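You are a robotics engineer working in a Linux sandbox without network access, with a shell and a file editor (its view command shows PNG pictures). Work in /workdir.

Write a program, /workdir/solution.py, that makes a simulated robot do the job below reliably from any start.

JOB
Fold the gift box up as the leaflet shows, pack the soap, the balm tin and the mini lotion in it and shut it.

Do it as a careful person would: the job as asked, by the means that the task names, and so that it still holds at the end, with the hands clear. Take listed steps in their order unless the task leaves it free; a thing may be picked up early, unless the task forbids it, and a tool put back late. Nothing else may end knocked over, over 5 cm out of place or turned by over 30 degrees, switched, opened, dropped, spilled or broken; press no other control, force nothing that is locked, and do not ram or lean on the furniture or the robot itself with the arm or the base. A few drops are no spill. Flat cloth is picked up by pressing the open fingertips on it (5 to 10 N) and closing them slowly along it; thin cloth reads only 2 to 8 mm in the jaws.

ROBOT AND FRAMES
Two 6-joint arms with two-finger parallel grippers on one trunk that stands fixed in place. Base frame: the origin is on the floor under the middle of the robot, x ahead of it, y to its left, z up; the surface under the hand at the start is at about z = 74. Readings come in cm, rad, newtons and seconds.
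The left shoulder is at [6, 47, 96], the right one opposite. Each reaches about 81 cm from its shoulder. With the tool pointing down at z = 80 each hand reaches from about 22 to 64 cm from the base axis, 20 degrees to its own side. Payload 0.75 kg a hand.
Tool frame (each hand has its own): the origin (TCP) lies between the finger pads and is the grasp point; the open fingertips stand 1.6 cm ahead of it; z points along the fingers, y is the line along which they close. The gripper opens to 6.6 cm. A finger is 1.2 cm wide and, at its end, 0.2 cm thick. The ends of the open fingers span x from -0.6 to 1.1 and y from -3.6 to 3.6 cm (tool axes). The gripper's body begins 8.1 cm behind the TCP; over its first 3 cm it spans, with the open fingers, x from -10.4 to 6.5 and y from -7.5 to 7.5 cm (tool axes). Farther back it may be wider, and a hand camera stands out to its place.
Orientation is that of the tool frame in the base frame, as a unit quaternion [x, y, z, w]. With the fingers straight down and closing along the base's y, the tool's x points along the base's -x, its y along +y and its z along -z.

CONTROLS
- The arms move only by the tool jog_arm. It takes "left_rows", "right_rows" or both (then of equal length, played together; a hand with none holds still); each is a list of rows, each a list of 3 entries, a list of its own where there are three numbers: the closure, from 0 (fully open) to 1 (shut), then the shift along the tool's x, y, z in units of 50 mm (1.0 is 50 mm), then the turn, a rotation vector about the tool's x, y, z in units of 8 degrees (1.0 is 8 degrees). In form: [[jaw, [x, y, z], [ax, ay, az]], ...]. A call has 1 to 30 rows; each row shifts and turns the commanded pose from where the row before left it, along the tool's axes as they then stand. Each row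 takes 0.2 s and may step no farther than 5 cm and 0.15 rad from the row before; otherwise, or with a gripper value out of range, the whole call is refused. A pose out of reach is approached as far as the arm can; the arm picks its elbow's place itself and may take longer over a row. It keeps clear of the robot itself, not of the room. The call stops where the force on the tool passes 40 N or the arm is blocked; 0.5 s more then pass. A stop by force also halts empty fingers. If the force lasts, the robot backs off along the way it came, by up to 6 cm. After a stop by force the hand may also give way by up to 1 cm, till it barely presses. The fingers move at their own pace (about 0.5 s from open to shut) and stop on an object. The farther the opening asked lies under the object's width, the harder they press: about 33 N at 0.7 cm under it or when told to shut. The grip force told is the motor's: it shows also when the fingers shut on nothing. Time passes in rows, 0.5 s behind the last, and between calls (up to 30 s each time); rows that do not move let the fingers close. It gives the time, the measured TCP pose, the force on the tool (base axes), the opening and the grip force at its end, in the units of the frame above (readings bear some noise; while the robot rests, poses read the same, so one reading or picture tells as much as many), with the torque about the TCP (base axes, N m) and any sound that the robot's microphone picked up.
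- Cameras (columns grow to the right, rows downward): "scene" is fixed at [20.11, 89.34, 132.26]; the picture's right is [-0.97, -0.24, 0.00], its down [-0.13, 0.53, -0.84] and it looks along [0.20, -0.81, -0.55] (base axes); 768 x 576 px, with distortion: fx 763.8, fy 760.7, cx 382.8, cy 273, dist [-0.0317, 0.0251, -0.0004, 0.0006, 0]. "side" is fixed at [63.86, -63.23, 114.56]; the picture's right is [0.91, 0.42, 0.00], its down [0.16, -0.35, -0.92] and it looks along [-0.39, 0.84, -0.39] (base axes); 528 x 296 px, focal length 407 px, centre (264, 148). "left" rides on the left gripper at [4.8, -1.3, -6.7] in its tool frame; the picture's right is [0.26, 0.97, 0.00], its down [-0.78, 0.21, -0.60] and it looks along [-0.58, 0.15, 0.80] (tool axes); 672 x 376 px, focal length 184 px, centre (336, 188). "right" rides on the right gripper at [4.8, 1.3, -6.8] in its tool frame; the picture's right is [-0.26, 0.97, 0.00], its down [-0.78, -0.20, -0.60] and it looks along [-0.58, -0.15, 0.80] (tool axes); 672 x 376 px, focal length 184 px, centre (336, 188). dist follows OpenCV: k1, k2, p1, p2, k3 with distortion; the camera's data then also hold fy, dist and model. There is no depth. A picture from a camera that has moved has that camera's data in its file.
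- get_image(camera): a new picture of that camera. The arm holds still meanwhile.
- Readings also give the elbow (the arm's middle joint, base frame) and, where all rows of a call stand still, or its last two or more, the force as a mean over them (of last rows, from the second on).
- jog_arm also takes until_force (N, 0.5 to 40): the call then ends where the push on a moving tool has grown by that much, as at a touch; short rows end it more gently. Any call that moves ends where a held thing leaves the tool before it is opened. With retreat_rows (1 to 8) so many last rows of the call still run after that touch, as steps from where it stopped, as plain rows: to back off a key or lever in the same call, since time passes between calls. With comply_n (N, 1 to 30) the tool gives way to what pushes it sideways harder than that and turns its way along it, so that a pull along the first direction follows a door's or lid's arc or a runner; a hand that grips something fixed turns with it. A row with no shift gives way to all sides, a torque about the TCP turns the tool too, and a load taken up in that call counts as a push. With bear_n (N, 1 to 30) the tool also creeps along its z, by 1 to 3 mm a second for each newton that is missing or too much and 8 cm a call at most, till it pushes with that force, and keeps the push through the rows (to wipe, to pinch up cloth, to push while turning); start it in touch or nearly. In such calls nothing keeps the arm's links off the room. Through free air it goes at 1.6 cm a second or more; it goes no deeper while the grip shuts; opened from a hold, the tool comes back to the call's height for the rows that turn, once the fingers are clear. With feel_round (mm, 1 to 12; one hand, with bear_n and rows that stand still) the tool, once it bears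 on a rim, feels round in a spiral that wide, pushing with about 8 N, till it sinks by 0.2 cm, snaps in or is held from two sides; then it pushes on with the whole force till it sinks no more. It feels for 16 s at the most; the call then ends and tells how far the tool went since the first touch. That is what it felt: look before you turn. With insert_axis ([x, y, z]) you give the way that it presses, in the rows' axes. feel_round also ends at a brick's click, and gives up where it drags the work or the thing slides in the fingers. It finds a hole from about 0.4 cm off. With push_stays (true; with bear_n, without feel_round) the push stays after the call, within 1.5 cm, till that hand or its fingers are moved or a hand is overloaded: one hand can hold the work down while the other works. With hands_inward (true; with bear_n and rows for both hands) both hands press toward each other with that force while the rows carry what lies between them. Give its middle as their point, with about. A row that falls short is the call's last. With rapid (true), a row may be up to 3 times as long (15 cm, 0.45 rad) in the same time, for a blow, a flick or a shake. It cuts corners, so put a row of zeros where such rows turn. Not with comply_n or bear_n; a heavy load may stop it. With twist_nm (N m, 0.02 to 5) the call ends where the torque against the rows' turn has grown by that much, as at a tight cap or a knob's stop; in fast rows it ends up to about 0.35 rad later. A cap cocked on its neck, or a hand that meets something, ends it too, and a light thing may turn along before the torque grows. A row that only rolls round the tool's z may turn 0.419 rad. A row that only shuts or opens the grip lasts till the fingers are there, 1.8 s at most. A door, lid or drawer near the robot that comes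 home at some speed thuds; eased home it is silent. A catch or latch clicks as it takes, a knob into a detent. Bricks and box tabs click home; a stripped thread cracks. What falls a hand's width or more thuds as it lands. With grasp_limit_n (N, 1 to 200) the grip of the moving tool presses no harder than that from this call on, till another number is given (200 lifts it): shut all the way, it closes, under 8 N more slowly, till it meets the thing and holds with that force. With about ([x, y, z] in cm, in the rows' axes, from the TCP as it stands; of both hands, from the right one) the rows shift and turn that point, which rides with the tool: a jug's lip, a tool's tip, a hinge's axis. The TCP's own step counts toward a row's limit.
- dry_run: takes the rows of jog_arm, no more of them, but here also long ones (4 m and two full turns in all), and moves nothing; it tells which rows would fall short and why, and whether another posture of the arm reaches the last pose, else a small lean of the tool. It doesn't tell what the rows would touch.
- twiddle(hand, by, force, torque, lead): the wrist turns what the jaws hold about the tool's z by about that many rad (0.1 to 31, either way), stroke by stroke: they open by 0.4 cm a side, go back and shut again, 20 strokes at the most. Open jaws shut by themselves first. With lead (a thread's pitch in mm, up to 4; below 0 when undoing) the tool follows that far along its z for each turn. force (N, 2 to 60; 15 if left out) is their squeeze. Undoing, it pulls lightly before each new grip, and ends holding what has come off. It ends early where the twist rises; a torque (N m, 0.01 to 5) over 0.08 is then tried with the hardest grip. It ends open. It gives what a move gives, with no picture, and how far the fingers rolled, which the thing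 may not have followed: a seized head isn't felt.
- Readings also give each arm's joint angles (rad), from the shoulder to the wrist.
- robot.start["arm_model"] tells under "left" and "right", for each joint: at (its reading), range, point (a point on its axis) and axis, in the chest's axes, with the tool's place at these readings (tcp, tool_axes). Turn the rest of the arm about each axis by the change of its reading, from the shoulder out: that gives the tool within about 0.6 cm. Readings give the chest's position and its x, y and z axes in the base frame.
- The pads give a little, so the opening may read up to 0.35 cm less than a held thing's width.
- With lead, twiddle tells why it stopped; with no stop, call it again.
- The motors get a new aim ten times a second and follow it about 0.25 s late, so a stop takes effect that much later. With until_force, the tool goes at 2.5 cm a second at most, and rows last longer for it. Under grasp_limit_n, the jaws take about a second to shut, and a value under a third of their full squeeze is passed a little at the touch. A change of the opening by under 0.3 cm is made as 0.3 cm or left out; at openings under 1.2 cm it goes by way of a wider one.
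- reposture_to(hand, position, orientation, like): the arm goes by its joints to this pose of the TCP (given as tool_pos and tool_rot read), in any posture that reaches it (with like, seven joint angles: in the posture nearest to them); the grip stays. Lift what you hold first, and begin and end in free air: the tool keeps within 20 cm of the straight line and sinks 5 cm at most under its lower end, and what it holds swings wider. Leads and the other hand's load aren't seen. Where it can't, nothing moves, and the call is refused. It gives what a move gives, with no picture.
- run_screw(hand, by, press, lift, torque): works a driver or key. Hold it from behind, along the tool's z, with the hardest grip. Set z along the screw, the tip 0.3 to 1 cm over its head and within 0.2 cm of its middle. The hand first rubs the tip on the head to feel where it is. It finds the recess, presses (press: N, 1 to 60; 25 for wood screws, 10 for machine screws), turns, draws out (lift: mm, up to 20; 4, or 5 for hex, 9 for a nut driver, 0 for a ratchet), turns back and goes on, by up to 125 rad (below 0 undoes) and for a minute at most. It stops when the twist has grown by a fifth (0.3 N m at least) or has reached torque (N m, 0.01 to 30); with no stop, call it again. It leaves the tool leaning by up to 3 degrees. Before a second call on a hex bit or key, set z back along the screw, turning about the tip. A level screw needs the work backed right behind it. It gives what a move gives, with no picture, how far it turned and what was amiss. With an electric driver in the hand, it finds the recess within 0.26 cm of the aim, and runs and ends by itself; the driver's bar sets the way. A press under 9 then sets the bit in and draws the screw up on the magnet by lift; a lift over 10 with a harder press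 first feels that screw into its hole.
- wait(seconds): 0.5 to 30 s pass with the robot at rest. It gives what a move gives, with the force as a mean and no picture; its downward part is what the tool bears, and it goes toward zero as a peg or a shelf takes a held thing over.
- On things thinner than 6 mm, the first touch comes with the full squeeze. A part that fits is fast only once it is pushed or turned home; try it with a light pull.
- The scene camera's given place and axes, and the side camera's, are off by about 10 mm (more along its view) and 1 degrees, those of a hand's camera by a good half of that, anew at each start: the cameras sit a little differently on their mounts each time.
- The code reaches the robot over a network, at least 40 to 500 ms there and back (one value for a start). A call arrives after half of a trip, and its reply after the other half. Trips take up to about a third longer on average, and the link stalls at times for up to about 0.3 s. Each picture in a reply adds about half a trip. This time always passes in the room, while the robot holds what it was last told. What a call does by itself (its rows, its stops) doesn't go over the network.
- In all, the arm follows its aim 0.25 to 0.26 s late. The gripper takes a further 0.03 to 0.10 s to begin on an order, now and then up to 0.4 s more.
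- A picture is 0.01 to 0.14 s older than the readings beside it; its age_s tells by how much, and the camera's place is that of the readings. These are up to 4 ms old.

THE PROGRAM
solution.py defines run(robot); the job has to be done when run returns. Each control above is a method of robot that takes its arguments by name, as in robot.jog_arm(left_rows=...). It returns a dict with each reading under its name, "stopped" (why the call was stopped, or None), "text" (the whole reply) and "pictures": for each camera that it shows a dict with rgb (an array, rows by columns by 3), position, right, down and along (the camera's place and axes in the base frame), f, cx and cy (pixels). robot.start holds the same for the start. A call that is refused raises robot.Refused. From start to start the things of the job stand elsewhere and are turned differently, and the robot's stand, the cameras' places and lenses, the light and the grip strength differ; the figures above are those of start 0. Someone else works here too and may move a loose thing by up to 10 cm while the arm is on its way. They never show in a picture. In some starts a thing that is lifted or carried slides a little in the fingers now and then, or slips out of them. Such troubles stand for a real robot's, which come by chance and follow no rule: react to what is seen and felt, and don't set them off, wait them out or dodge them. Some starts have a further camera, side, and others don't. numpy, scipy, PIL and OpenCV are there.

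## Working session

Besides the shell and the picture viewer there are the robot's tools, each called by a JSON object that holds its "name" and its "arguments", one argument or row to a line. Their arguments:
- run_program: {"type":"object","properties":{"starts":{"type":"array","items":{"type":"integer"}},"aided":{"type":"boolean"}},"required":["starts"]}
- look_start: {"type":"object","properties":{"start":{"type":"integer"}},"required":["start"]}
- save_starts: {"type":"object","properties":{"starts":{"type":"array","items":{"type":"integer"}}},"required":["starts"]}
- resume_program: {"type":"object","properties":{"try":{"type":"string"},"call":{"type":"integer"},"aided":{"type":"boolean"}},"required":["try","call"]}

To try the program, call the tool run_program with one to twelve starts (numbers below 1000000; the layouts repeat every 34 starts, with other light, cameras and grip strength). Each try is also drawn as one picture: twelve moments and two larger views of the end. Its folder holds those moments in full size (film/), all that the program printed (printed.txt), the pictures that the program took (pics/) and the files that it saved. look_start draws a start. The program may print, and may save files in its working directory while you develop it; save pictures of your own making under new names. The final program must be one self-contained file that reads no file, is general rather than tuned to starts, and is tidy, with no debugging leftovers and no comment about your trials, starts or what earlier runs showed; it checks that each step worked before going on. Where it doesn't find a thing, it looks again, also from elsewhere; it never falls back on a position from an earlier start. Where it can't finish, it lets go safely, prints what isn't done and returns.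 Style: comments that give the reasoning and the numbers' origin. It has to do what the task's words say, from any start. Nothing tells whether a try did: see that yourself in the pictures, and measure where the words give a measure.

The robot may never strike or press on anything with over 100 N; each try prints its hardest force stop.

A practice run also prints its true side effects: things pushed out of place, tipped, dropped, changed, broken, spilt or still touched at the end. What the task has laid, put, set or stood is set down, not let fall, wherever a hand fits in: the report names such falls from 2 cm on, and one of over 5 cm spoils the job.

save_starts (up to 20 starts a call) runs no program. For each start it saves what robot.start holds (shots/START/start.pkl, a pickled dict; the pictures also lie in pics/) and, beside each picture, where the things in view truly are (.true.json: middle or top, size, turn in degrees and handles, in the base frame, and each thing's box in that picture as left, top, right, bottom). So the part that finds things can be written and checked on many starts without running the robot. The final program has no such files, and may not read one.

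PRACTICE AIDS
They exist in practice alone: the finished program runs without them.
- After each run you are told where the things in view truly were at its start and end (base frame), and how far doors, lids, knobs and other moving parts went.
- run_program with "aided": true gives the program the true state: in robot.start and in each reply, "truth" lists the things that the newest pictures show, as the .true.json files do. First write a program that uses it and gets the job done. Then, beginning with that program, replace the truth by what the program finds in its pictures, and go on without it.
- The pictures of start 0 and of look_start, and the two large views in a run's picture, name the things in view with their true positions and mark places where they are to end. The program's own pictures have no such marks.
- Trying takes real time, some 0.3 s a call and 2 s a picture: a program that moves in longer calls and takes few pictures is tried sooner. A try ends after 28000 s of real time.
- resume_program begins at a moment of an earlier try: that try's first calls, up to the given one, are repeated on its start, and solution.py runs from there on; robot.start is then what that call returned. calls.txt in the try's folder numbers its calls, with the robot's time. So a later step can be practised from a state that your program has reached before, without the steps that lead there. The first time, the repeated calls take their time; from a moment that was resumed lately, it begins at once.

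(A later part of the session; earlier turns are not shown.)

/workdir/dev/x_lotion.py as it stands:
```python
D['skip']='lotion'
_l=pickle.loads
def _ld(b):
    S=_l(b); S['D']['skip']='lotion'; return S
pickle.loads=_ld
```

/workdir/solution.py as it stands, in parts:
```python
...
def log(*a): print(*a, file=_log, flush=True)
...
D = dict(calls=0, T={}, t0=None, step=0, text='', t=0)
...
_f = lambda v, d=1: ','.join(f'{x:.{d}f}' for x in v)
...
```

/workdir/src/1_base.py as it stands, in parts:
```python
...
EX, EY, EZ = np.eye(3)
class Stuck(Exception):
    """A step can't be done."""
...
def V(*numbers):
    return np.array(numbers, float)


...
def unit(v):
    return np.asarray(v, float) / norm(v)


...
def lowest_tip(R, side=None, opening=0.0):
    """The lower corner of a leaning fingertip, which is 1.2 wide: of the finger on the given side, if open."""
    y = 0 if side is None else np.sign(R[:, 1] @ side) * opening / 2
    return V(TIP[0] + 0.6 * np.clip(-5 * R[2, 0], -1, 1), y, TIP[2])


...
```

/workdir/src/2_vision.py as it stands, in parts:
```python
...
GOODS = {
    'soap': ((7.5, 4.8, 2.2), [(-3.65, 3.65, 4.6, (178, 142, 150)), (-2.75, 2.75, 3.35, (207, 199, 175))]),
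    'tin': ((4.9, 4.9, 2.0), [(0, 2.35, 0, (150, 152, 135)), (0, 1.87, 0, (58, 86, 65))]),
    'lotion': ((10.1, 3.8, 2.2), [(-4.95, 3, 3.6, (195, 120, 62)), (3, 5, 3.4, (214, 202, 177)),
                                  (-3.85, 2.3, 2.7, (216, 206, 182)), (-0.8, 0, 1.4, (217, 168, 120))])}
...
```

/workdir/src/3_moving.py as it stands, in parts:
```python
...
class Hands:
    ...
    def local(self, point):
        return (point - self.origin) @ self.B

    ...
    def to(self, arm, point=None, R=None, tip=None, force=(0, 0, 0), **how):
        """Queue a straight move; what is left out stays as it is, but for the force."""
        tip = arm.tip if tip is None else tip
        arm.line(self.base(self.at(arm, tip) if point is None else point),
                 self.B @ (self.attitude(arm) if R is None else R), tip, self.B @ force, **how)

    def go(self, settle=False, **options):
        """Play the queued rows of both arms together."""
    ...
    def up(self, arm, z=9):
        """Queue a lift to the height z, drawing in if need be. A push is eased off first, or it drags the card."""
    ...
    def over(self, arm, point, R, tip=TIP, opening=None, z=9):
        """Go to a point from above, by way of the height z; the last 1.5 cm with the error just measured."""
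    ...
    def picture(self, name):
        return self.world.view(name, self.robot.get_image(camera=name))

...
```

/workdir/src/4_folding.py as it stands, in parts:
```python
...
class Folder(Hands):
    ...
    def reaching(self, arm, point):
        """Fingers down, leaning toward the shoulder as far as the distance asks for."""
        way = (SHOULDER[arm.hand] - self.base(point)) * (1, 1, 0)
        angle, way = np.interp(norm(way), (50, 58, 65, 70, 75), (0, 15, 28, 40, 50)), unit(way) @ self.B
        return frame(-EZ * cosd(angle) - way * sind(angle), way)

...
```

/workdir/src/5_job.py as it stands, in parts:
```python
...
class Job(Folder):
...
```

```bash
cd /workdir; W=150 dev/ls $(dev/L) | head -50
```

```text
== #327 t=735 pack
-- #327 t=735 pack lotion
#329 sweep<locate r -8.0,-24.3,20.8 e -0.1,-0.3,-0.1 F -2,-4,-1 | -0.2,-0.2,-0.8 bw=41 f=59  
#330 FIND lotion right span 26 z 74.8 61.2,-5.3,74.8 yaw 284 | 61.7,-5.5,75.9 yaw -164.0 T0
#333 sweep<bare_spot r -6.3,-18.2,21.2 e 0.0,0.1,0.2 F -7,-5,-2 | -0.2,-0.2,-0.8 bw=41 f=59  
#335 sweep<bare_spot r -6.2,-18.2,21.0 e 0.2,0.1,-0.0 F 5,4,-0 | -0.2,-0.2,-0.8 bw=41 f=59  
#339 FIND lotion right span 1.2 z 74.8 none | 61.7,-5.5,75.9 yaw -164.0 T0
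#339 FIND lotion right span 12 z 74.8 61.6,-5.1,74.8 yaw 286 | 61.7,-5.5,75.9 yaw -164.0 T0
#342 draw_in<advance r 11.8,-28.4,8.7 e -0.1,0.4,-0.3 F 0,1,-2 w0.00 | -0.2,-0.2,-0.8 bw=41 f=59  
#343 FIND lotion right span 1.2 z 74.8 62.7,-4.8,74.8 yaw 284 | 63.1,-5.1,75.9 yaw -166.0 T0
#346 sweep<bare_spot r -6.6,-17.9,21.0 e -0.3,0.4,-0.0 F -1,-1,-0 | -0.2,-0.2,-0.8 bw=41 f=59  
#348 sweep<bare_spot r -6.2,-18.2,21.1 e 0.1,0.1,0.1 F 4,5,1 | -0.2,-0.2,-0.8 bw=41 f=59  
#352 draw_in<advance r 13.1,-28.4,8.6 e 0.0,0.4,-0.4 F 1,-0,-3 w0.00 | -0.2,-0.2,-0.8 bw=41 f=59  
#353 FIND lotion right span 1.2 z 74.8 64.2,-4.2,74.8 yaw 284 | 64.5,-4.5,75.9 yaw -165.0 T0
#356 sweep<bare_spot r -6.6,-17.8,21.1 e -0.2,0.5,0.1 F -6,-5,-2 | -0.2,-0.2,-0.8 bw=41 f=59  
#358 sweep<bare_spot r -6.0,-18.3,20.9 e 0.3,-0.0,-0.1 F 6,6,1 | -0.2,-0.2,-0.8 bw=41 f=59  
#362 draw_in<advance r 14.4,-28.3,8.5 e -0.2,0.3,-0.5 F 0,1,-2 w0.00 | -0.2,-0.2,-0.8 bw=41 f=59  
#363 FIND lotion right span 1.2 z 74.8 64.0,-4.5,74.8 yaw 286 | 64.2,-4.8,75.9 yaw -164.0 T0
#366 sweep<bare_spot r -6.6,-18.0,20.9 e -0.2,0.3,-0.1 F -6,-5,-2 | -0.2,-0.2,-0.8 bw=41 f=59  
#368 sweep<bare_spot r -6.0,-18.1,20.9 e 0.3,0.2,-0.1 F 5,5,1 | -0.2,-0.2,-0.8 bw=41 f=59  
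#372 draw_in<advance r 14.4,-28.5,8.8 e 0.0,0.3,-0.2 F 1,-0,-2 w0.00 | -0.2,-0.2,-0.8 bw=41 f=59  
#373 FIND lotion right span 1.2 z 74.8 none | 66.0,-4.2,75.4 yaw -159.0 T26
#373 FIND lotion right span 12 z 74.8 none | 66.0,-4.2,75.4 yaw -159.0 T26
#373 FIND lotion right span 12 z 74.0 none | 66.0,-4.2,75.4 yaw -159.0 T26
#375 sweep<locate r -7.7,-23.4,21.0 e 0.2,0.7,0.0 F 4,3,0 | -0.2,-0.2,-0.8 bw=41 f=59  
#376 FIND lotion right span 26 z 74.8 none | 66.0,-4.2,75.4 yaw -159.0 T26
#376 FIND lotion right span 26 z 74.0 none | 66.0,-4.2,75.4 yaw -159.0 T26
#377 sweep<locate r -8.1,-24.2,21.0 e -0.3,-0.1,0.0 F -4,-3,-1 | -0.2,-0.2,-0.8 bw=41 f=59  
#378 FIND lotion right span 26 z 74.8 none | 66.0,-4.2,75.4 yaw -159.0 T26
#378 FIND lotion right span 26 z 74.0 none | 66.0,-4.2,75.4 yaw -159.0 T26
#379 sweep<locate r -7.6,-24.0,21.0 e 0.2,0.0,-0.0 F 4,4,-0 | -0.2,-0.2,-0.8 bw=41 f=59  
#380 FIND lotion right span 26 z 74.8 none | 66.0,-4.2,75.4 yaw -159.0 T26
#380 FIND lotion right span 26 z 74.0 none | 66.0,-4.2,75.4 yaw -159.0 T26
#381 FIND lotion scene span 40 z 74.8 none | 66.0,-4.2,75.4 yaw -159.0 T26
#381 FIND lotion scene span 40 z 74.0 none | 66.0,-4.2,75.4 yaw -159.0 T26
#383 sweep<locate l -2.9,-3.2,20.3 e -0.6,-0.4,-0.7 F -1,3,0 | -0.2,-0.2,-0.8 bw=41 f=59?  
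#384 FIND lotion left span 26 z 74.8 none | 66.0,-4.2,75.4 yaw -159.0 T26
#384 FIND lotion left span 26 z 74.0 none | 66.0,-4.2,75.4 yaw -159.0 T26
#385 sweep<locate l -2.3,-2.9,21.1 e -0.1,-0.1,0.1 F -2,5,-1 | -0.2,-0.2,-0.8 bw=41 f=59?  
#386 FIND lotion left span 26 z 74.8 none | 66.0,-4.2,75.4 yaw -159.0 T26
#386 FIND lotion left span 26 z 74.0 none | 66.0,-4.2,75.4 yaw -159.0 T26
#387 sweep<locate l -2.0,-2.8,21.1 e 0.3,-0.0,0.1 F 1,-4,-1 | -0.2,-0.2,-0.8 bw=41 f=59  
#388 FIND lotion left span 26 z 74.8 none | 66.0,-4.2,75.4 yaw -159.0 T26
#388 FIND lotion left span 26 z 74.0 none | 66.0,-4.2,75.4 yaw -159.0 T26
#389 FIND lotion scene span 40 z 74.8 none | 66.0,-4.2,75.4 yaw -159.0 T26
#389 FIND lotion scene span 40 z 74.0 none | 66.0,-4.2,75.4 yaw -159.0 T26
#391 sweep<locate r -13.0,-43.3,21.0 e -0.0,0.1,0.0 F 3,1,1 | -0.2,-0.2,-0.8 bw=41 f=59  
#392 FIND lotion right span 26 z 74.8 none | 66.0,-4.2,75.4 yaw -159.0 T26
#392 FIND lotion right span 26 z 74.0 none | 66.0,-4.2,75.4 yaw -159.0 T26
#393 sweep<locate r -13.1,-43.6,20.7 e -0.1,-0.2,-0.3 F -3,0,-1 | -0.2,-0.2,-0.8 bw=41 f=59  
```

```bash
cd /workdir
cat > dev/x_draw.py <<'E'

def draw_in(self, name, under):
    arm, top = self.right, self.local(under + EZ * GOODS[name][0][2])
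    R = self.reaching(arm, top)
    way = unit(-R[:, 2] * (1, 1, 0))
    def note(w):
        self.go(); self.picture('right'); t = D['T'][name]; log(w, 'way', _f(way), 'thing', _f(self.local(V(*t['centre']) - V(*D['t0'][:2], 0)), 2), t['yaw'], t['tilt'], 'q', arm.q, 'cmd', arm.command)
    self.over(arm, top + 0.6 * EZ, R, lowest_tip(R), 0); note('over')
    self.to(arm, top, force=-1 * EZ + way); note('touch')
    self.to(arm, top + 0.2 * way, force=-4 * EZ + 2 * way); note('press')
    for k in range(1, 5):
        self.to(arm, top + k * way, force=2 * way - 4 * EZ, step=0.5); note('pull')
    self.up(arm); note('up')
    raise Stuck('test')
Job.draw_in = draw_in
E
dev/mk runs/052_start29/w327.pkl dev/x_lotion.py dev/x_draw.py stop=shut
```

```text
(no output)
```

{"name": "resume_program", "arguments": {
  "try": "052_start29",
  "call": 327,
  "aided": true
}}

```text
start 29: the program ran to its end; ended at 778 s after 33 calls; force stops 0; side effects: none; picture: runs/060_start29/film.png
truly, at the start (base frame, cm): gift box middle [42.0, 16.3, 74.1], turned -28.0 degrees; soap middle [45.0, -11.5, 75.9], turned 117.0 degrees; gift box inside top [42.1, 16.4, 74.3], turned -28.0 degrees; balm tin middle [52.8, -7.4, 75.8], turned 101.0 degrees; mini lotion middle [61.4, -5.3, 75.9], turned -164.0 degrees; gift box left side middle [32.3, 21.5, 74.1], turned to 0.0 degrees (shut 90.0, open 0.0); gift box left back ear middle [36.7, 29.6, 74.1], turned to 0.0 degrees (shut 90.0, open 0.0); gift box left front ear middle [27.8, 13.1, 74.1], turned to -0.0 degrees (shut 90.0, open 0.0); gift box back wall middle [46.4, 24.5, 74.1], turned to -0.0 degrees (shut 90.0, open 0.0); gift box front wall middle [37.6, 8.0, 74.1], turned to -0.0 degrees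 (shut 90.0, open 0.0); gift box wall top middle [36.3, 5.6, 74.1], turned to -0.0 degrees (shut 90.0, open 0.0); gift box inner wall middle [35.0, 3.3, 74.1], turned to 0.0 degrees (shut 90.0, open 0.0); gift box right side middle [51.8, 11.0, 74.1], turned to 0.0 degrees (shut 90.0, open 0.0); gift box left lid wing middle [41.9, 37.2, 74.1], turned to 0.0 degrees (shut 90.0, open 0.0); gift box lid middle [50.6, 32.2, 74.1], turned to -0.0 degrees (shut 90.0, open 0.0); gift box right back ear middle [56.1, 19.2, 74.1], turned to 0.0 degrees (shut 90.0, open 0.0)
truly, at the end (base frame, cm): gift box middle [39.0, 17.3, 74.1], turned 14.0 degrees; soap middle [36.0, 15.3, 75.4], turned -166.0 degrees; gift box inside top [39.0, 17.4, 74.3], turned 14.0 degrees; balm tin middle [43.4, 17.6, 75.3], turned -160.0 degrees; mini lotion middle [62.7, -4.9, 75.9], turned -164.0 degrees; gift box lid flap middle [34.1, 36.4, 87.7], turned to 58.9 degrees (shut 90.0, open 0.0); parts board middle [53.2, -8.4, 74.4], turned 111.0 degrees; gift box lid middle [35.2, 32.1, 81.5], turned to 0.1 degrees (shut 90.0, open 0.0); gift box left lid wing middle [27.4, 29.1, 83.1], turned to 85.9 degrees (shut 90.0, open 0.0); gift box right lid wing middle [43.5, 33.2, 83.1], turned to 87.3 degrees (shut 90.0, open 0.0); gift box wall top middle [40.7, 10.9, 79.0], turned to 78.9 degrees (shut 90.0, open 0.0); gift box front wall middle [40.8, 10.5, 76.6], turned to 89.5 degrees (shut 90.0, open 0.0); gift box inner wall middle [40.6, 11.2, 76.7], turned to 100.1 degrees (shut 90.0, open 0.0); gift box back wall middle [36.9, 25.7, 75.7], turned to 41.2 degrees (shut 90.0, open 0.0); gift box left back ear middle [31.5, 22.3, 76.6], turned to 85.7 degrees (shut 90.0, open 0.0); gift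 box right back ear middle [43.2, 25.2, 76.6], turned to 87.3 degrees (shut 90.0, open 0.0)
truly, parts that move: gift box left side turns from 90 (shut) to 0 (open) degrees: 0 at the start, 0 to 88.7 on the way, 88.7 at the end; gift box left back ear turns from 90 (shut) to 0 (open) degrees: 0 at the start, 0 to 85.7 on the way, 85.7 at the end; gift box left front ear turns from 90 (shut) to 0 (open) degrees: -0 at the start, -0 to -0 on the way, -0 at the end; gift box back wall turns from 90 (shut) to 0 (open) degrees: -0 at the start, -0 to 41.2 on the way, 41.2 at the end; gift box front wall turns from 90 (shut) to 0 (open) degrees: -0 at the start, -0 to 89.5 on the way, 89.5 at the end; gift box wall top turns from 90 (shut) to 0 (open) degrees: -0 at the start, -0 to 78.9 on the way, 78.9 at the end; gift box inner wall turns from 90 (shut) to 0 (open) degrees: 0 at the start, 0 to 100.1 on the way, 100.1 at the end; gift box right side turns from 90 (shut) to 0 (open) degrees: 0 at the start, 0 to 88.7 on the way, 88.7 at the end
stopped at pack test
```

```bash
cd /workdir; W=170 dev/ls $(dev/L) | sed -n 7,30p | cut -d'|' -f1; ls $(dev/L)/pics | grep png | tail -9 | tr '\n' ' '
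```

```text
#339 FIND lotion right span 1.2 z 74.8 none 
#339 FIND lotion right span 12 z 74.8 61.6,-5.0,74.8 yaw 286 
over way -0.9,-0.4,0.0 thing 15.67,-27.70,1.89 -164.0 0 q [ 0.65  1.05  0.91 -0.02  0.54  0.03] cmd [ 0.65  1.04  0.88 -0.02  0.54  0.02]
#343 note<draw_in r 15.7,-27.2,3.1 e -0.0,0.0,0.1 F -7,-2,5 w0.00 
touch way -0.9,-0.4,0.0 thing 15.79,-27.63,1.89 -164.0 1 q [ 0.65  1.05  0.91 -0.02  0.52  0.02] cmd [ 0.65  1.06  0.88 -0.02  0.53  0.02]
#345 note<draw_in r 15.6,-27.2,3.1 e 0.1,0.1,0.1 F 6,3,3 w0.00 
press way -0.9,-0.4,0.0 thing 15.79,-27.63,1.89 -164.0 5 q [ 0.65  1.05  0.92 -0.02  0.52  0.02] cmd [ 0.65  1.03  0.91 -0.02  0.53  0.02]
#347 note<draw_in r 14.7,-27.2,3.0 e -0.1,0.4,0.1 F 6,3,4 w0.00 
pull way -0.9,-0.4,0.0 thing 15.26,-27.70,2.19 -164.0 27 q [ 0.65  1.02  0.98 -0.02  0.49  0.02] cmd [ 0.65  1.    0.98 -0.02  0.49  0.02]
#349 note<draw_in r 13.2,-27.8,1.4 e -0.7,0.1,-1.6 F 7,3,-3 w0.00 
pull way -0.9,-0.4,0.0 thing 17.03,-27.65,1.89 -164.0 0 q [ 0.65  1.    1.07 -0.02  0.45  0.02] cmd [ 0.65  0.96  1.07 -0.02  0.45  0.02]
#351 note<draw_in r 12.3,-28.2,1.5 e -0.6,0.1,-1.5 F 6,3,-2 w0.00 
pull way -0.9,-0.4,0.0 thing 17.03,-27.65,1.89 -164.0 0 q [ 0.65  0.96  1.15 -0.02  0.41  0.02] cmd [ 0.65  0.92  1.14 -0.02  0.41  0.02]
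#353 note<draw_in r 11.5,-28.6,1.7 e -0.5,0.1,-1.3 F 5,2,-2 w0.00 
pull way -0.9,-0.4,0.0 thing 17.03,-27.65,1.89 -164.0 0 q [ 0.65  0.93  1.22 -0.02  0.38  0.02] cmd [ 0.65  0.89  1.21 -0.02  0.37  0.02]
#355 note<draw_in r 12.4,-28.2,8.8 e -0.0,0.3,-0.2 F 1,-0,-2 w0.00 
up way -0.9,-0.4,0.0 thing 17.03,-27.65,1.89 -164.0 0 q [ 0.65  0.81  1.2  -0.02  0.49  0.02] cmd [ 0.65  0.78  1.18 -0.02  0.48  0.02]
STOPPED pack Stuck('test') ['_pg:1826', 'pack_good:1592', 'advance:1576', 'draw_in:1875']
#357 let_go<run l -1.8,23.9,23.9 e -0.0,-0.1,0.0 F -0,1,-1 
#358 let_go<run l -1.7,23.9,23.9 e -0.0,-0.1,0.0 F -2,1,-0 
#359 let_go<run r 12.5,-28.2,9.1 e 0.1,0.0,0.3 F -2,-2,0 w1.50 
#360 let_go<run r 9.9,-29.2,12.7 e 0.4,0.2,0.0 F 4,1,-1 w2.58 
386_right.png 389_right.png 391_right.png 393_right.png 395_right.png 397_right.png 399_right.png 401_right.png 403_right.png 
```

```bash
cd /workdir; ls; wc -l src/*; cat dev/mk
```

```text
dev
pics
runs
shots
solution.py
src
start0
tests
  224 src/1_base.py
  408 src/2_vision.py
  292 src/3_moving.py
  479 src/4_folding.py
  347 src/5_job.py
 1750 total
#!/usr/bin/env python3
"""mk [final] [runs/X/wN.pkl] [stop=step] [extra.py]: build solution.py"""
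import sys,glob,base64,os
os.chdir('/workdir'); s=''.join(open(f).read() for f in sorted(glob.glob('src/*.py')))
if 'final' not in sys.argv:
    s+=open('dev/debug.py').read()
    for a in sys.argv[1:]:
        if a.endswith('.pkl'): s=s.replace('RESUME = None','RESUME = %r'%base64.b64encode(open(a,'rb').read()).decode())
        if a.startswith('stop='): s=s.replace('STOP = None','STOP = %r'%a[5:])
        if a.endswith('.py'): s+=open(a).read()
open('solution.py','w').write(s); os.chdir('/tmp'); exec(compile(s,'solution.py','exec'),{})
```

```bash
cd /workdir; cat src/5_job.py
```

```text
# ---------------------------------------------------------------------------------------- packing and shutting

class Job(Folder):
    # Side by side, each with its length along X. They leave room for a finger beside each, and keep 1 cm from the
    # side walls and the front wall, where the wings and the flap come down.
    PLACES = {'soap': (-3.2, -1.4), 'tin': (4.4, -1.4), 'lotion': (0.5, 3.7)}
    GRIP = 0.7      # height of the fingertips over what a thing lies on
    # For things at the end of the reach, the mildest first: the hand's lean along the thing and across it, and a
    # skew of the jaws, which turn the thing as they shut.
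    GRIPS = sorted(itertools.product(range(-40, 41, 8), range(-12, 13, 6), range(-24, 25, 12)),
                   key=lambda grip: np.abs(grip) @ (1, 3, 1.5))

    def sweep(self, arm, y, leans):
        """Pictures of the table round y. The fingers leave only a strip of the view free, so the hand pans outward."""
        self.up(arm, 21)
        for outward in leans:
            arm.travel(V(38, y, 95), lean(-outward, 0, -EX), TIP, OPEN)
            self.go(settle=True)
            yield self.picture(arm.hand)

    def locate(self, name):
        """The point under a thing and its heading, looked for from place to place."""
        for arm, y in ((self.right, -8), (self.left, 14), (self.right, -28), (self.left, 34)):
            self.park(self.left if arm is self.right else self.right)
            for cam in self.sweep(arm, y, (20, 0, 38)):
                if found := find_lying(cam, name, V(44, y), 26):
                    return found
            if found := find_lying(self.picture('scene'), name, V(44, 0), 40):
                return found
        raise Stuck(f'the {name} is not to be seen')

    def draw_in(self, name, under):
        """A thing too far out to grip is drawn toward the right shoulder by a fingertip on its top."""
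        arm, top = self.right, self.local(under + EZ * GOODS[name][0][2])
        R = self.reaching(arm, top)
        way = unit(-R[:, 2] * (1, 1, 0))
        self.over(arm, top + 0.6 * EZ, R, lowest_tip(R), 0)
        self.to(arm, top, force=-6 * EZ)
        self.to(arm, force=-6 * EZ, n=2)
        self.to(arm, top + 4.5 * way, force=2 * way - 6 * EZ, step=0.5)
        self.up(arm)
        self.go()

    def lies_packed(self, name, under, yaw):
        """On the floor, and clear of where the wings and the flap come down."""
        length, width, _ = GOODS[name][0]
        c, s = abs(cosd(yaw - self.world.yaw)), abs(sind(yaw - self.world.yaw))
        half = V(length, width) / 2 if name == 'tin' else V(length * c + width * s, length * s + width * c) / 2
        middle = self.local(under)[:2]
        return all(middle - half > (-7.9, -5.4)) and all(middle + half < (7.9, 6.8))

    def bare_spot(self):
        """Bare table that both hands reach, with as much room round it as a thing and the open fingers need."""
        cams = [self.picture('scene'), *self.sweep(self.right, -2, (0, 20))]
        views = [top_view(cam, cam['tone'], V(38, 0, TABLE), 22, 0.5) for cam in cams]
        bare = np.any([is_table(cv2.blur(tone, (3, 3))) for tone, _ in views], 0)
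        room, cells = cv2.distanceTransform(bare.astype(np.uint8), cv2.DIST_L2, 5) * 0.5, views[0][1]
        left, right = (np.linalg.norm((cells - shoulder)[..., :2], axis=2) for shoulder in SHOULDER.values())
        far = np.maximum(left + 5, right)       # the left hand has to stand upright there
        score = np.minimum(room, 6) - 0.05 * far - 9 * ((far > 62) | (cells[..., 0] < 30))
        return cells.reshape(-1, 3)[score.argmax()]

    def plan(self, arm, name, under, yaw, goal):
        """The most upright grip that reaches both the thing and the goal: the hand's orientation at each, or None."""
        def reaches(point, R):
            return arm.reaches(point + self.GRIP * EZ, R) and arm.reaches(point + 7 * EZ, R)

        def bearing(point):
            return math.degrees(math.atan2(*(point - SHOULDER[arm.hand])[1::-1]))

        def twist(point, R):
            return abs(arm.solve(point + self.GRIP * EZ, R)[5])

        into_box = goal[2] > TABLE
        for along, across, skew in self.GRIPS[:1] if into_box else self.GRIPS:
            if (GOODS[name][0][1] + 1.2 * abs(sind(skew))) / cosd(skew) > OPEN - 1:
                continue
            pairs = []
            for heading in range(0, 360, 30) if name == 'tin' else (yaw, yaw + 180):
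                pick = rz(heading + skew) @ rot(EX, across) @ rot(EY, along) @ DOWN
                puts = ([self.B @ DOWN, self.B @ rz(180) @ DOWN] if into_box
                        else [rz(bearing(goal) - bearing(under)) @ pick])
                pairs += [(pick, put) for put in puts if reaches(under, pick) and reaches(goal, put)]
            if pairs:
                return min(pairs, key=lambda pair: twist(under, pair[0]) + twist(goal, pair[1]))
        return None

    def hover(self, arm, name, under, R):
        """Go over a thing and look at it from close by."""
        self.over(arm, self.local(under + 6.2 * EZ), self.B.T @ R, TIP, OPEN)
        return self.spot(arm, name, under)

    def spot(self, arm, name, under):
        cam = self.picture(arm.hand)
        return find_good(cam, name, under, 1.2, 0.65) or find_lying(cam, name, under, 12)

    def lift_to(self, arm, point, R):
        """Carry low, in case the thing slips out: 1.2 cm over the walls, or over the other things."""
        height = 6.9 if arm is self.left else 5
        self.up(arm, height)
        arm.travel(V(*point[:2], TABLE + height), R)
        self.go(settle=True)

    def lower(self, arm, point, R):
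        self.over(arm, point, R, TIP, None, 0)
        if self.at(arm, measured=True)[2] > point[2] + 1:
            raise Bumped('something is in the way')

    def set_down(self, arm, point, R):
        self.lower(arm, point + 0.5 * EZ, R)
        self.to(arm, point, force=-2 * EZ)
        self.go()
        self.to(arm, opening=arm.width + 0.9, n=3)
        self.up(arm, 10)
        self.go()

    def check_box(self):
        """Before a thing is lowered into it: the box is still where it was."""
        was = self.origin
        self.world.moved(1, 3)
        seen = self.world.explain([self.picture('scene'), self.picture('left')], {}, False)
        self.origin, self.B = self.world.box()
        if not seen or norm(self.origin - was) > 1.5:
            raise Bumped('the box has moved')

    def carry(self, arm, name, under, goal, pick, put):
        """Take a thing across its width and set it down at goal; after a mishap, where it came from."""
        grip = EZ * max(self.GRIP, 0.2 + abs(pick[2, 1]) * OPEN / 2 + abs(pick[2, 0]) * 0.6)
        point, R = self.local(goal + grip), self.B.T @ put
        self.lower(arm, self.local(under + grip), self.B.T @ pick)
        self.to(arm, opening=0, n=4)
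        self.go()
        if not -0.7 < arm.width - GOODS[name][0][1] < 1.2:
            raise Bumped(f'the {name} is not in the hand')
        try:
            self.lift_to(arm, goal, put)
            if goal[2] > TABLE:
                self.check_box()
            self.set_down(arm, point, R)
        except Bumped:
            if arm.opening == 0 and arm.width > 2:
                arm.restart(arm.sent)
                self.lift_to(arm, under, pick)
                self.set_down(arm, self.local(under + grip), self.B.T @ pick)
            raise

    def stand_box(self, x, y, yaw):
        """Have the box stand free at about this place."""
        def act():
            self.present(x, y, yaw)
            self.release(self.right)
            self.go()
            self.look_at_lid()

        self.repeat('the box does not stay in place', 3, lambda: not self.pinching
                    and norm(self.origin[:2] - (x, y)) < 2.5 and abs(self.world.yaw - yaw) < 8, act)

    def advance(self, name, found):
        """Bring a thing one stage on. Gives where it is then seen, and whether it was set down in the box.

        Only the right hand reaches the board and only the left one stands upright over the box, so they relay.
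        """
        left, right = self.arms
        goal = self.base((*self.PLACES[name], CARD))
        arm = left if self.plan(left, name, *found, goal) else right
        self.park(right if arm is left else left)
        if arm is right:
            goal = self.bare_spot()
        for _ in range(3):
            was, plan = found[0], self.plan(arm, name, *found, goal)
            if not plan:
                if arm is right:
                    self.draw_in(name, was)
                return self.spot(arm, name, was), False
            found = self.hover(arm, name, was, plan[0])
            if not found:
                break
            plan = self.plan(arm, name, *found, goal)
            if plan and norm((found[0] - was)[:2]) < 1.5:
                self.carry(arm, name, found[0], goal, *plan)
                return self.spot(arm, name, goal), arm is left
        return found, False

    def pack_good(self, name):
        found = None
        for _ in range(12):
            try:
                self.stand_box(39, 17.5, 15)        # leaves bare table before it
                found, boxed = self.advance(name, found or self.locate(name))
                if boxed and found and self.lies_packed(name, *found):
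                    return
            except Bumped:
                found = None
                self.let_go()
                self.look_at_lid()
        raise Stuck(f'the {name} is not in the box')

    def pack(self):
        missing = list(GOODS)
        for _ in range(3):
            for name in missing:
                self.pack_good(name)
            self.left.travel(self.base((0, 2, 14)), self.B @ rz(90) @ DOWN, TIP, OPEN)
            self.go(settle=True)
            cam = self.picture('left')
            found = {name: find_good(cam, name, self.base((0, 0, CARD)), 8) for name in GOODS}
            missing = [name for name in GOODS if not (found[name] and self.lies_packed(name, *found[name]))]
            if not missing:
                return
        raise Stuck(f'the {missing[0]} is not in the box')

    # ---- shutting. Angles are the lid's against the table: 0 is wide open, 180 shut.

    @staticmethod
    def on_lid(angle, radius, gap=0):
        """A point over the lid's outside. The back wall rises with the lid till it meets its ears, at 87."""
        return (V(0, HALF_Y, CARD / 2) + rot(EX, min(angle, 87)) @ EY * BACK
                + rot(EX, angle) @ V(0, radius, -CARD / 2 - gap))

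    def push_lid(self, angle, start=45, back=0, n=2):
        """The left hand's front finger on the lid, ever nearer its crease, which leaves room for the right hand."""
        radius = np.interp(angle, (50, 145), (11.5, 5.3))
        R = rot(EX, -np.interp(angle, (50, 90, 150, 168), (52, 44, 44, 38))) @ DOWN
        force = rot(EX, angle) @ EZ * np.interp(angle - start, (0, 45), (0, 20)) / radius - EY * back
        self.to(self.left, self.on_lid(angle, radius), R, TIP - EY * np.sign(R[1, 1]) * 3.5, force, n=n)

    def push_flap(self, lid, heading, force, gap=0, n=2):
        """The right fingertip on the flap, as far out as the front wall lets it.

        It pushes toward the lid's crease, so that the lid is neither drawn shut nor open.
        """
        edge, Q = self.on_lid(lid, LID, -CARD / 2), rot(EX, heading)
        point = edge + Q @ V(0, min(2.9, edge[2] - 6.3), -CARD / 2 - gap)
        self.to(self.right, point, tip=TIP - EX * np.interp(heading, (215, 235), (0, 0.6)),
                force=force * unit(self.on_lid(lid, 0) - point), n=n)

    LID_HAND = lean(-10, -45)       # the right hand, leaning out of the lid's way

    def lower_lid(self):
        """The left hand brings the lid over till the wings dip in, while the right one holds the box back."""
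        left, right = self.arms
        (hinge, along, normal), start = self.lid(), self.lid_angle()
        R = rot(EX, -52) @ DOWN
        self.over(left, hinge + 16 * along - 2.6 * normal, R, TIP - EY * np.sign(R[1, 1]) * 3.5, OPEN, 21)
        self.to(left, hinge + 11.5 * along - 2.1 * normal)
        self.go(settle=True)
        self.over(right, (0, -6.55, 5.8), self.LID_HAND, lowest_tip(self.LID_HAND), 0)
        self.to(right, (0, -6.55, 4.95), force=-18 * EZ)
        self.go()
        for angle in np.linspace(start, 144, 13):
            self.push_lid(angle, start)
            self.to(right, force=(0, np.interp(angle, (45, 90, 120, 144), (1, 5, 5, 1)), -18), n=2)
        self.go()
        self.to(right)
        self.to(right, (0, -10, 7), n=3)
        self.go()

    def tuck_flap(self, start):
        """The flap rests too far out to clear the front wall, so it is held past square while the lid goes down.

        The left hand's rear finger then stands behind the back wall and takes the push.
        """
        left, right = self.arms
        heading = start + self.world.angle('flap')
        self.push_lid(start, n=5)
        self.to(right, (0, -11, 11))
        self.go(settle=True)
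        self.push_flap(start, heading, 0, gap=1.2, n=None)
        self.go(settle=True)
        for share in np.linspace(0, 1, 6):
            self.push_flap(start, heading + (262 - heading) * share, 7 * share)
            self.push_lid(start, back=4 * share)
        self.go()
        for angle in np.linspace(start, 166, 5)[1:]:        # at 163 the flap's edge passes the wall's top
            self.push_flap(angle, np.interp(angle, (150, 162), (262, 270)), 8, n=3)
            self.push_lid(angle, back=5, n=3)
        self.go()
        self.to(right, (0, -8, 8))
        self.push_lid(166, n=3)
        self.to(right, (0, -7.5, 10))
        self.to(right, self.on_lid(166, 11.3, 1.2), tip=lowest_tip(self.LID_HAND))
        self.go()
        self.to(right, self.on_lid(166, 11.3))
        self.go()
        self.to(left, self.at(left) + (0, 1, 1.5), n=4)

    def press_lid(self):
        """Nothing stops the lid at the rim, so it is pressed only till it is level. Tells whether it got there."""
        right, level = self.right, self.on_lid(180, 11.5)
        for force in (1, 3, 5, 8):
            self.to(right, level, force=-force * EZ, n=6)
            self.go()
            above = self.at(right, measured=True)[2] - level[2]
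            if above < 0.35 or above > 2.8:     # so high, the flap stands on the wall
                break
        self.robot.wait(seconds=5)
        self.up(right, 12)
        self.up(self.left, 14)
        self.go()
        return above < 0.6

    def lid_angle(self):
        return self.world.angle('back_wall') + self.world.angle('lid')

    def shut(self):
        level = False

        def act():
            nonlocal level
            level, start = False, self.lid_angle()
            self.doubts = {'back_wall': (32, 88), 'lid': (0, 96)}
            if start < 140:
                self.lower_lid()
            else:
                R = rot(EX, -40) @ DOWN
                self.over(self.left, self.on_lid(150, 5.3) + (0, 1, 1), R, TIP - EY * np.sign(R[1, 1]) * 3.5, OPEN, 14)
                self.over(self.right, (0, -11, 11), self.LID_HAND, TIP, 0, 11)
            self.tuck_flap(np.clip(start, 150, 163))
            level = self.press_lid()
            for crease, angle in (('back_wall', 87), ('lid', 92 if level else 77), ('flap', 88)):
                self.world.folded(crease, angle, 3)
            self.park(self.right)
            self.look_at_lid()

        self.park(self.right)
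        self.look_at_lid()
        # The finger tells that the lid got level, the pictures that it stayed: they show that to about 8 degrees.
        self.repeat('the lid is not shut', 4, lambda: level and self.lid_angle() > 169, act)

    def clear(self):
        self.park(self.left, 22)
        self.park(self.right)

    STEPS = ('survey', 'place_blank', 'raise_sides', 'fold_ears', 'crease_front', 'roll_front', 'raise_back',
             'fold_lid_tabs', 'pack', 'shut', 'clear')


def run(robot):
    job = Job(robot)
    for k, step in enumerate(job.STEPS):
        try:
            getattr(job, step)()
        except (Stuck, Bumped, robot.Refused) as trouble:
            job.let_go()
            print(f'Stopped: {trouble}. Not done: {", ".join(job.STEPS[k:])}.')
            return
    print('The box is folded, packed and shut.')
```

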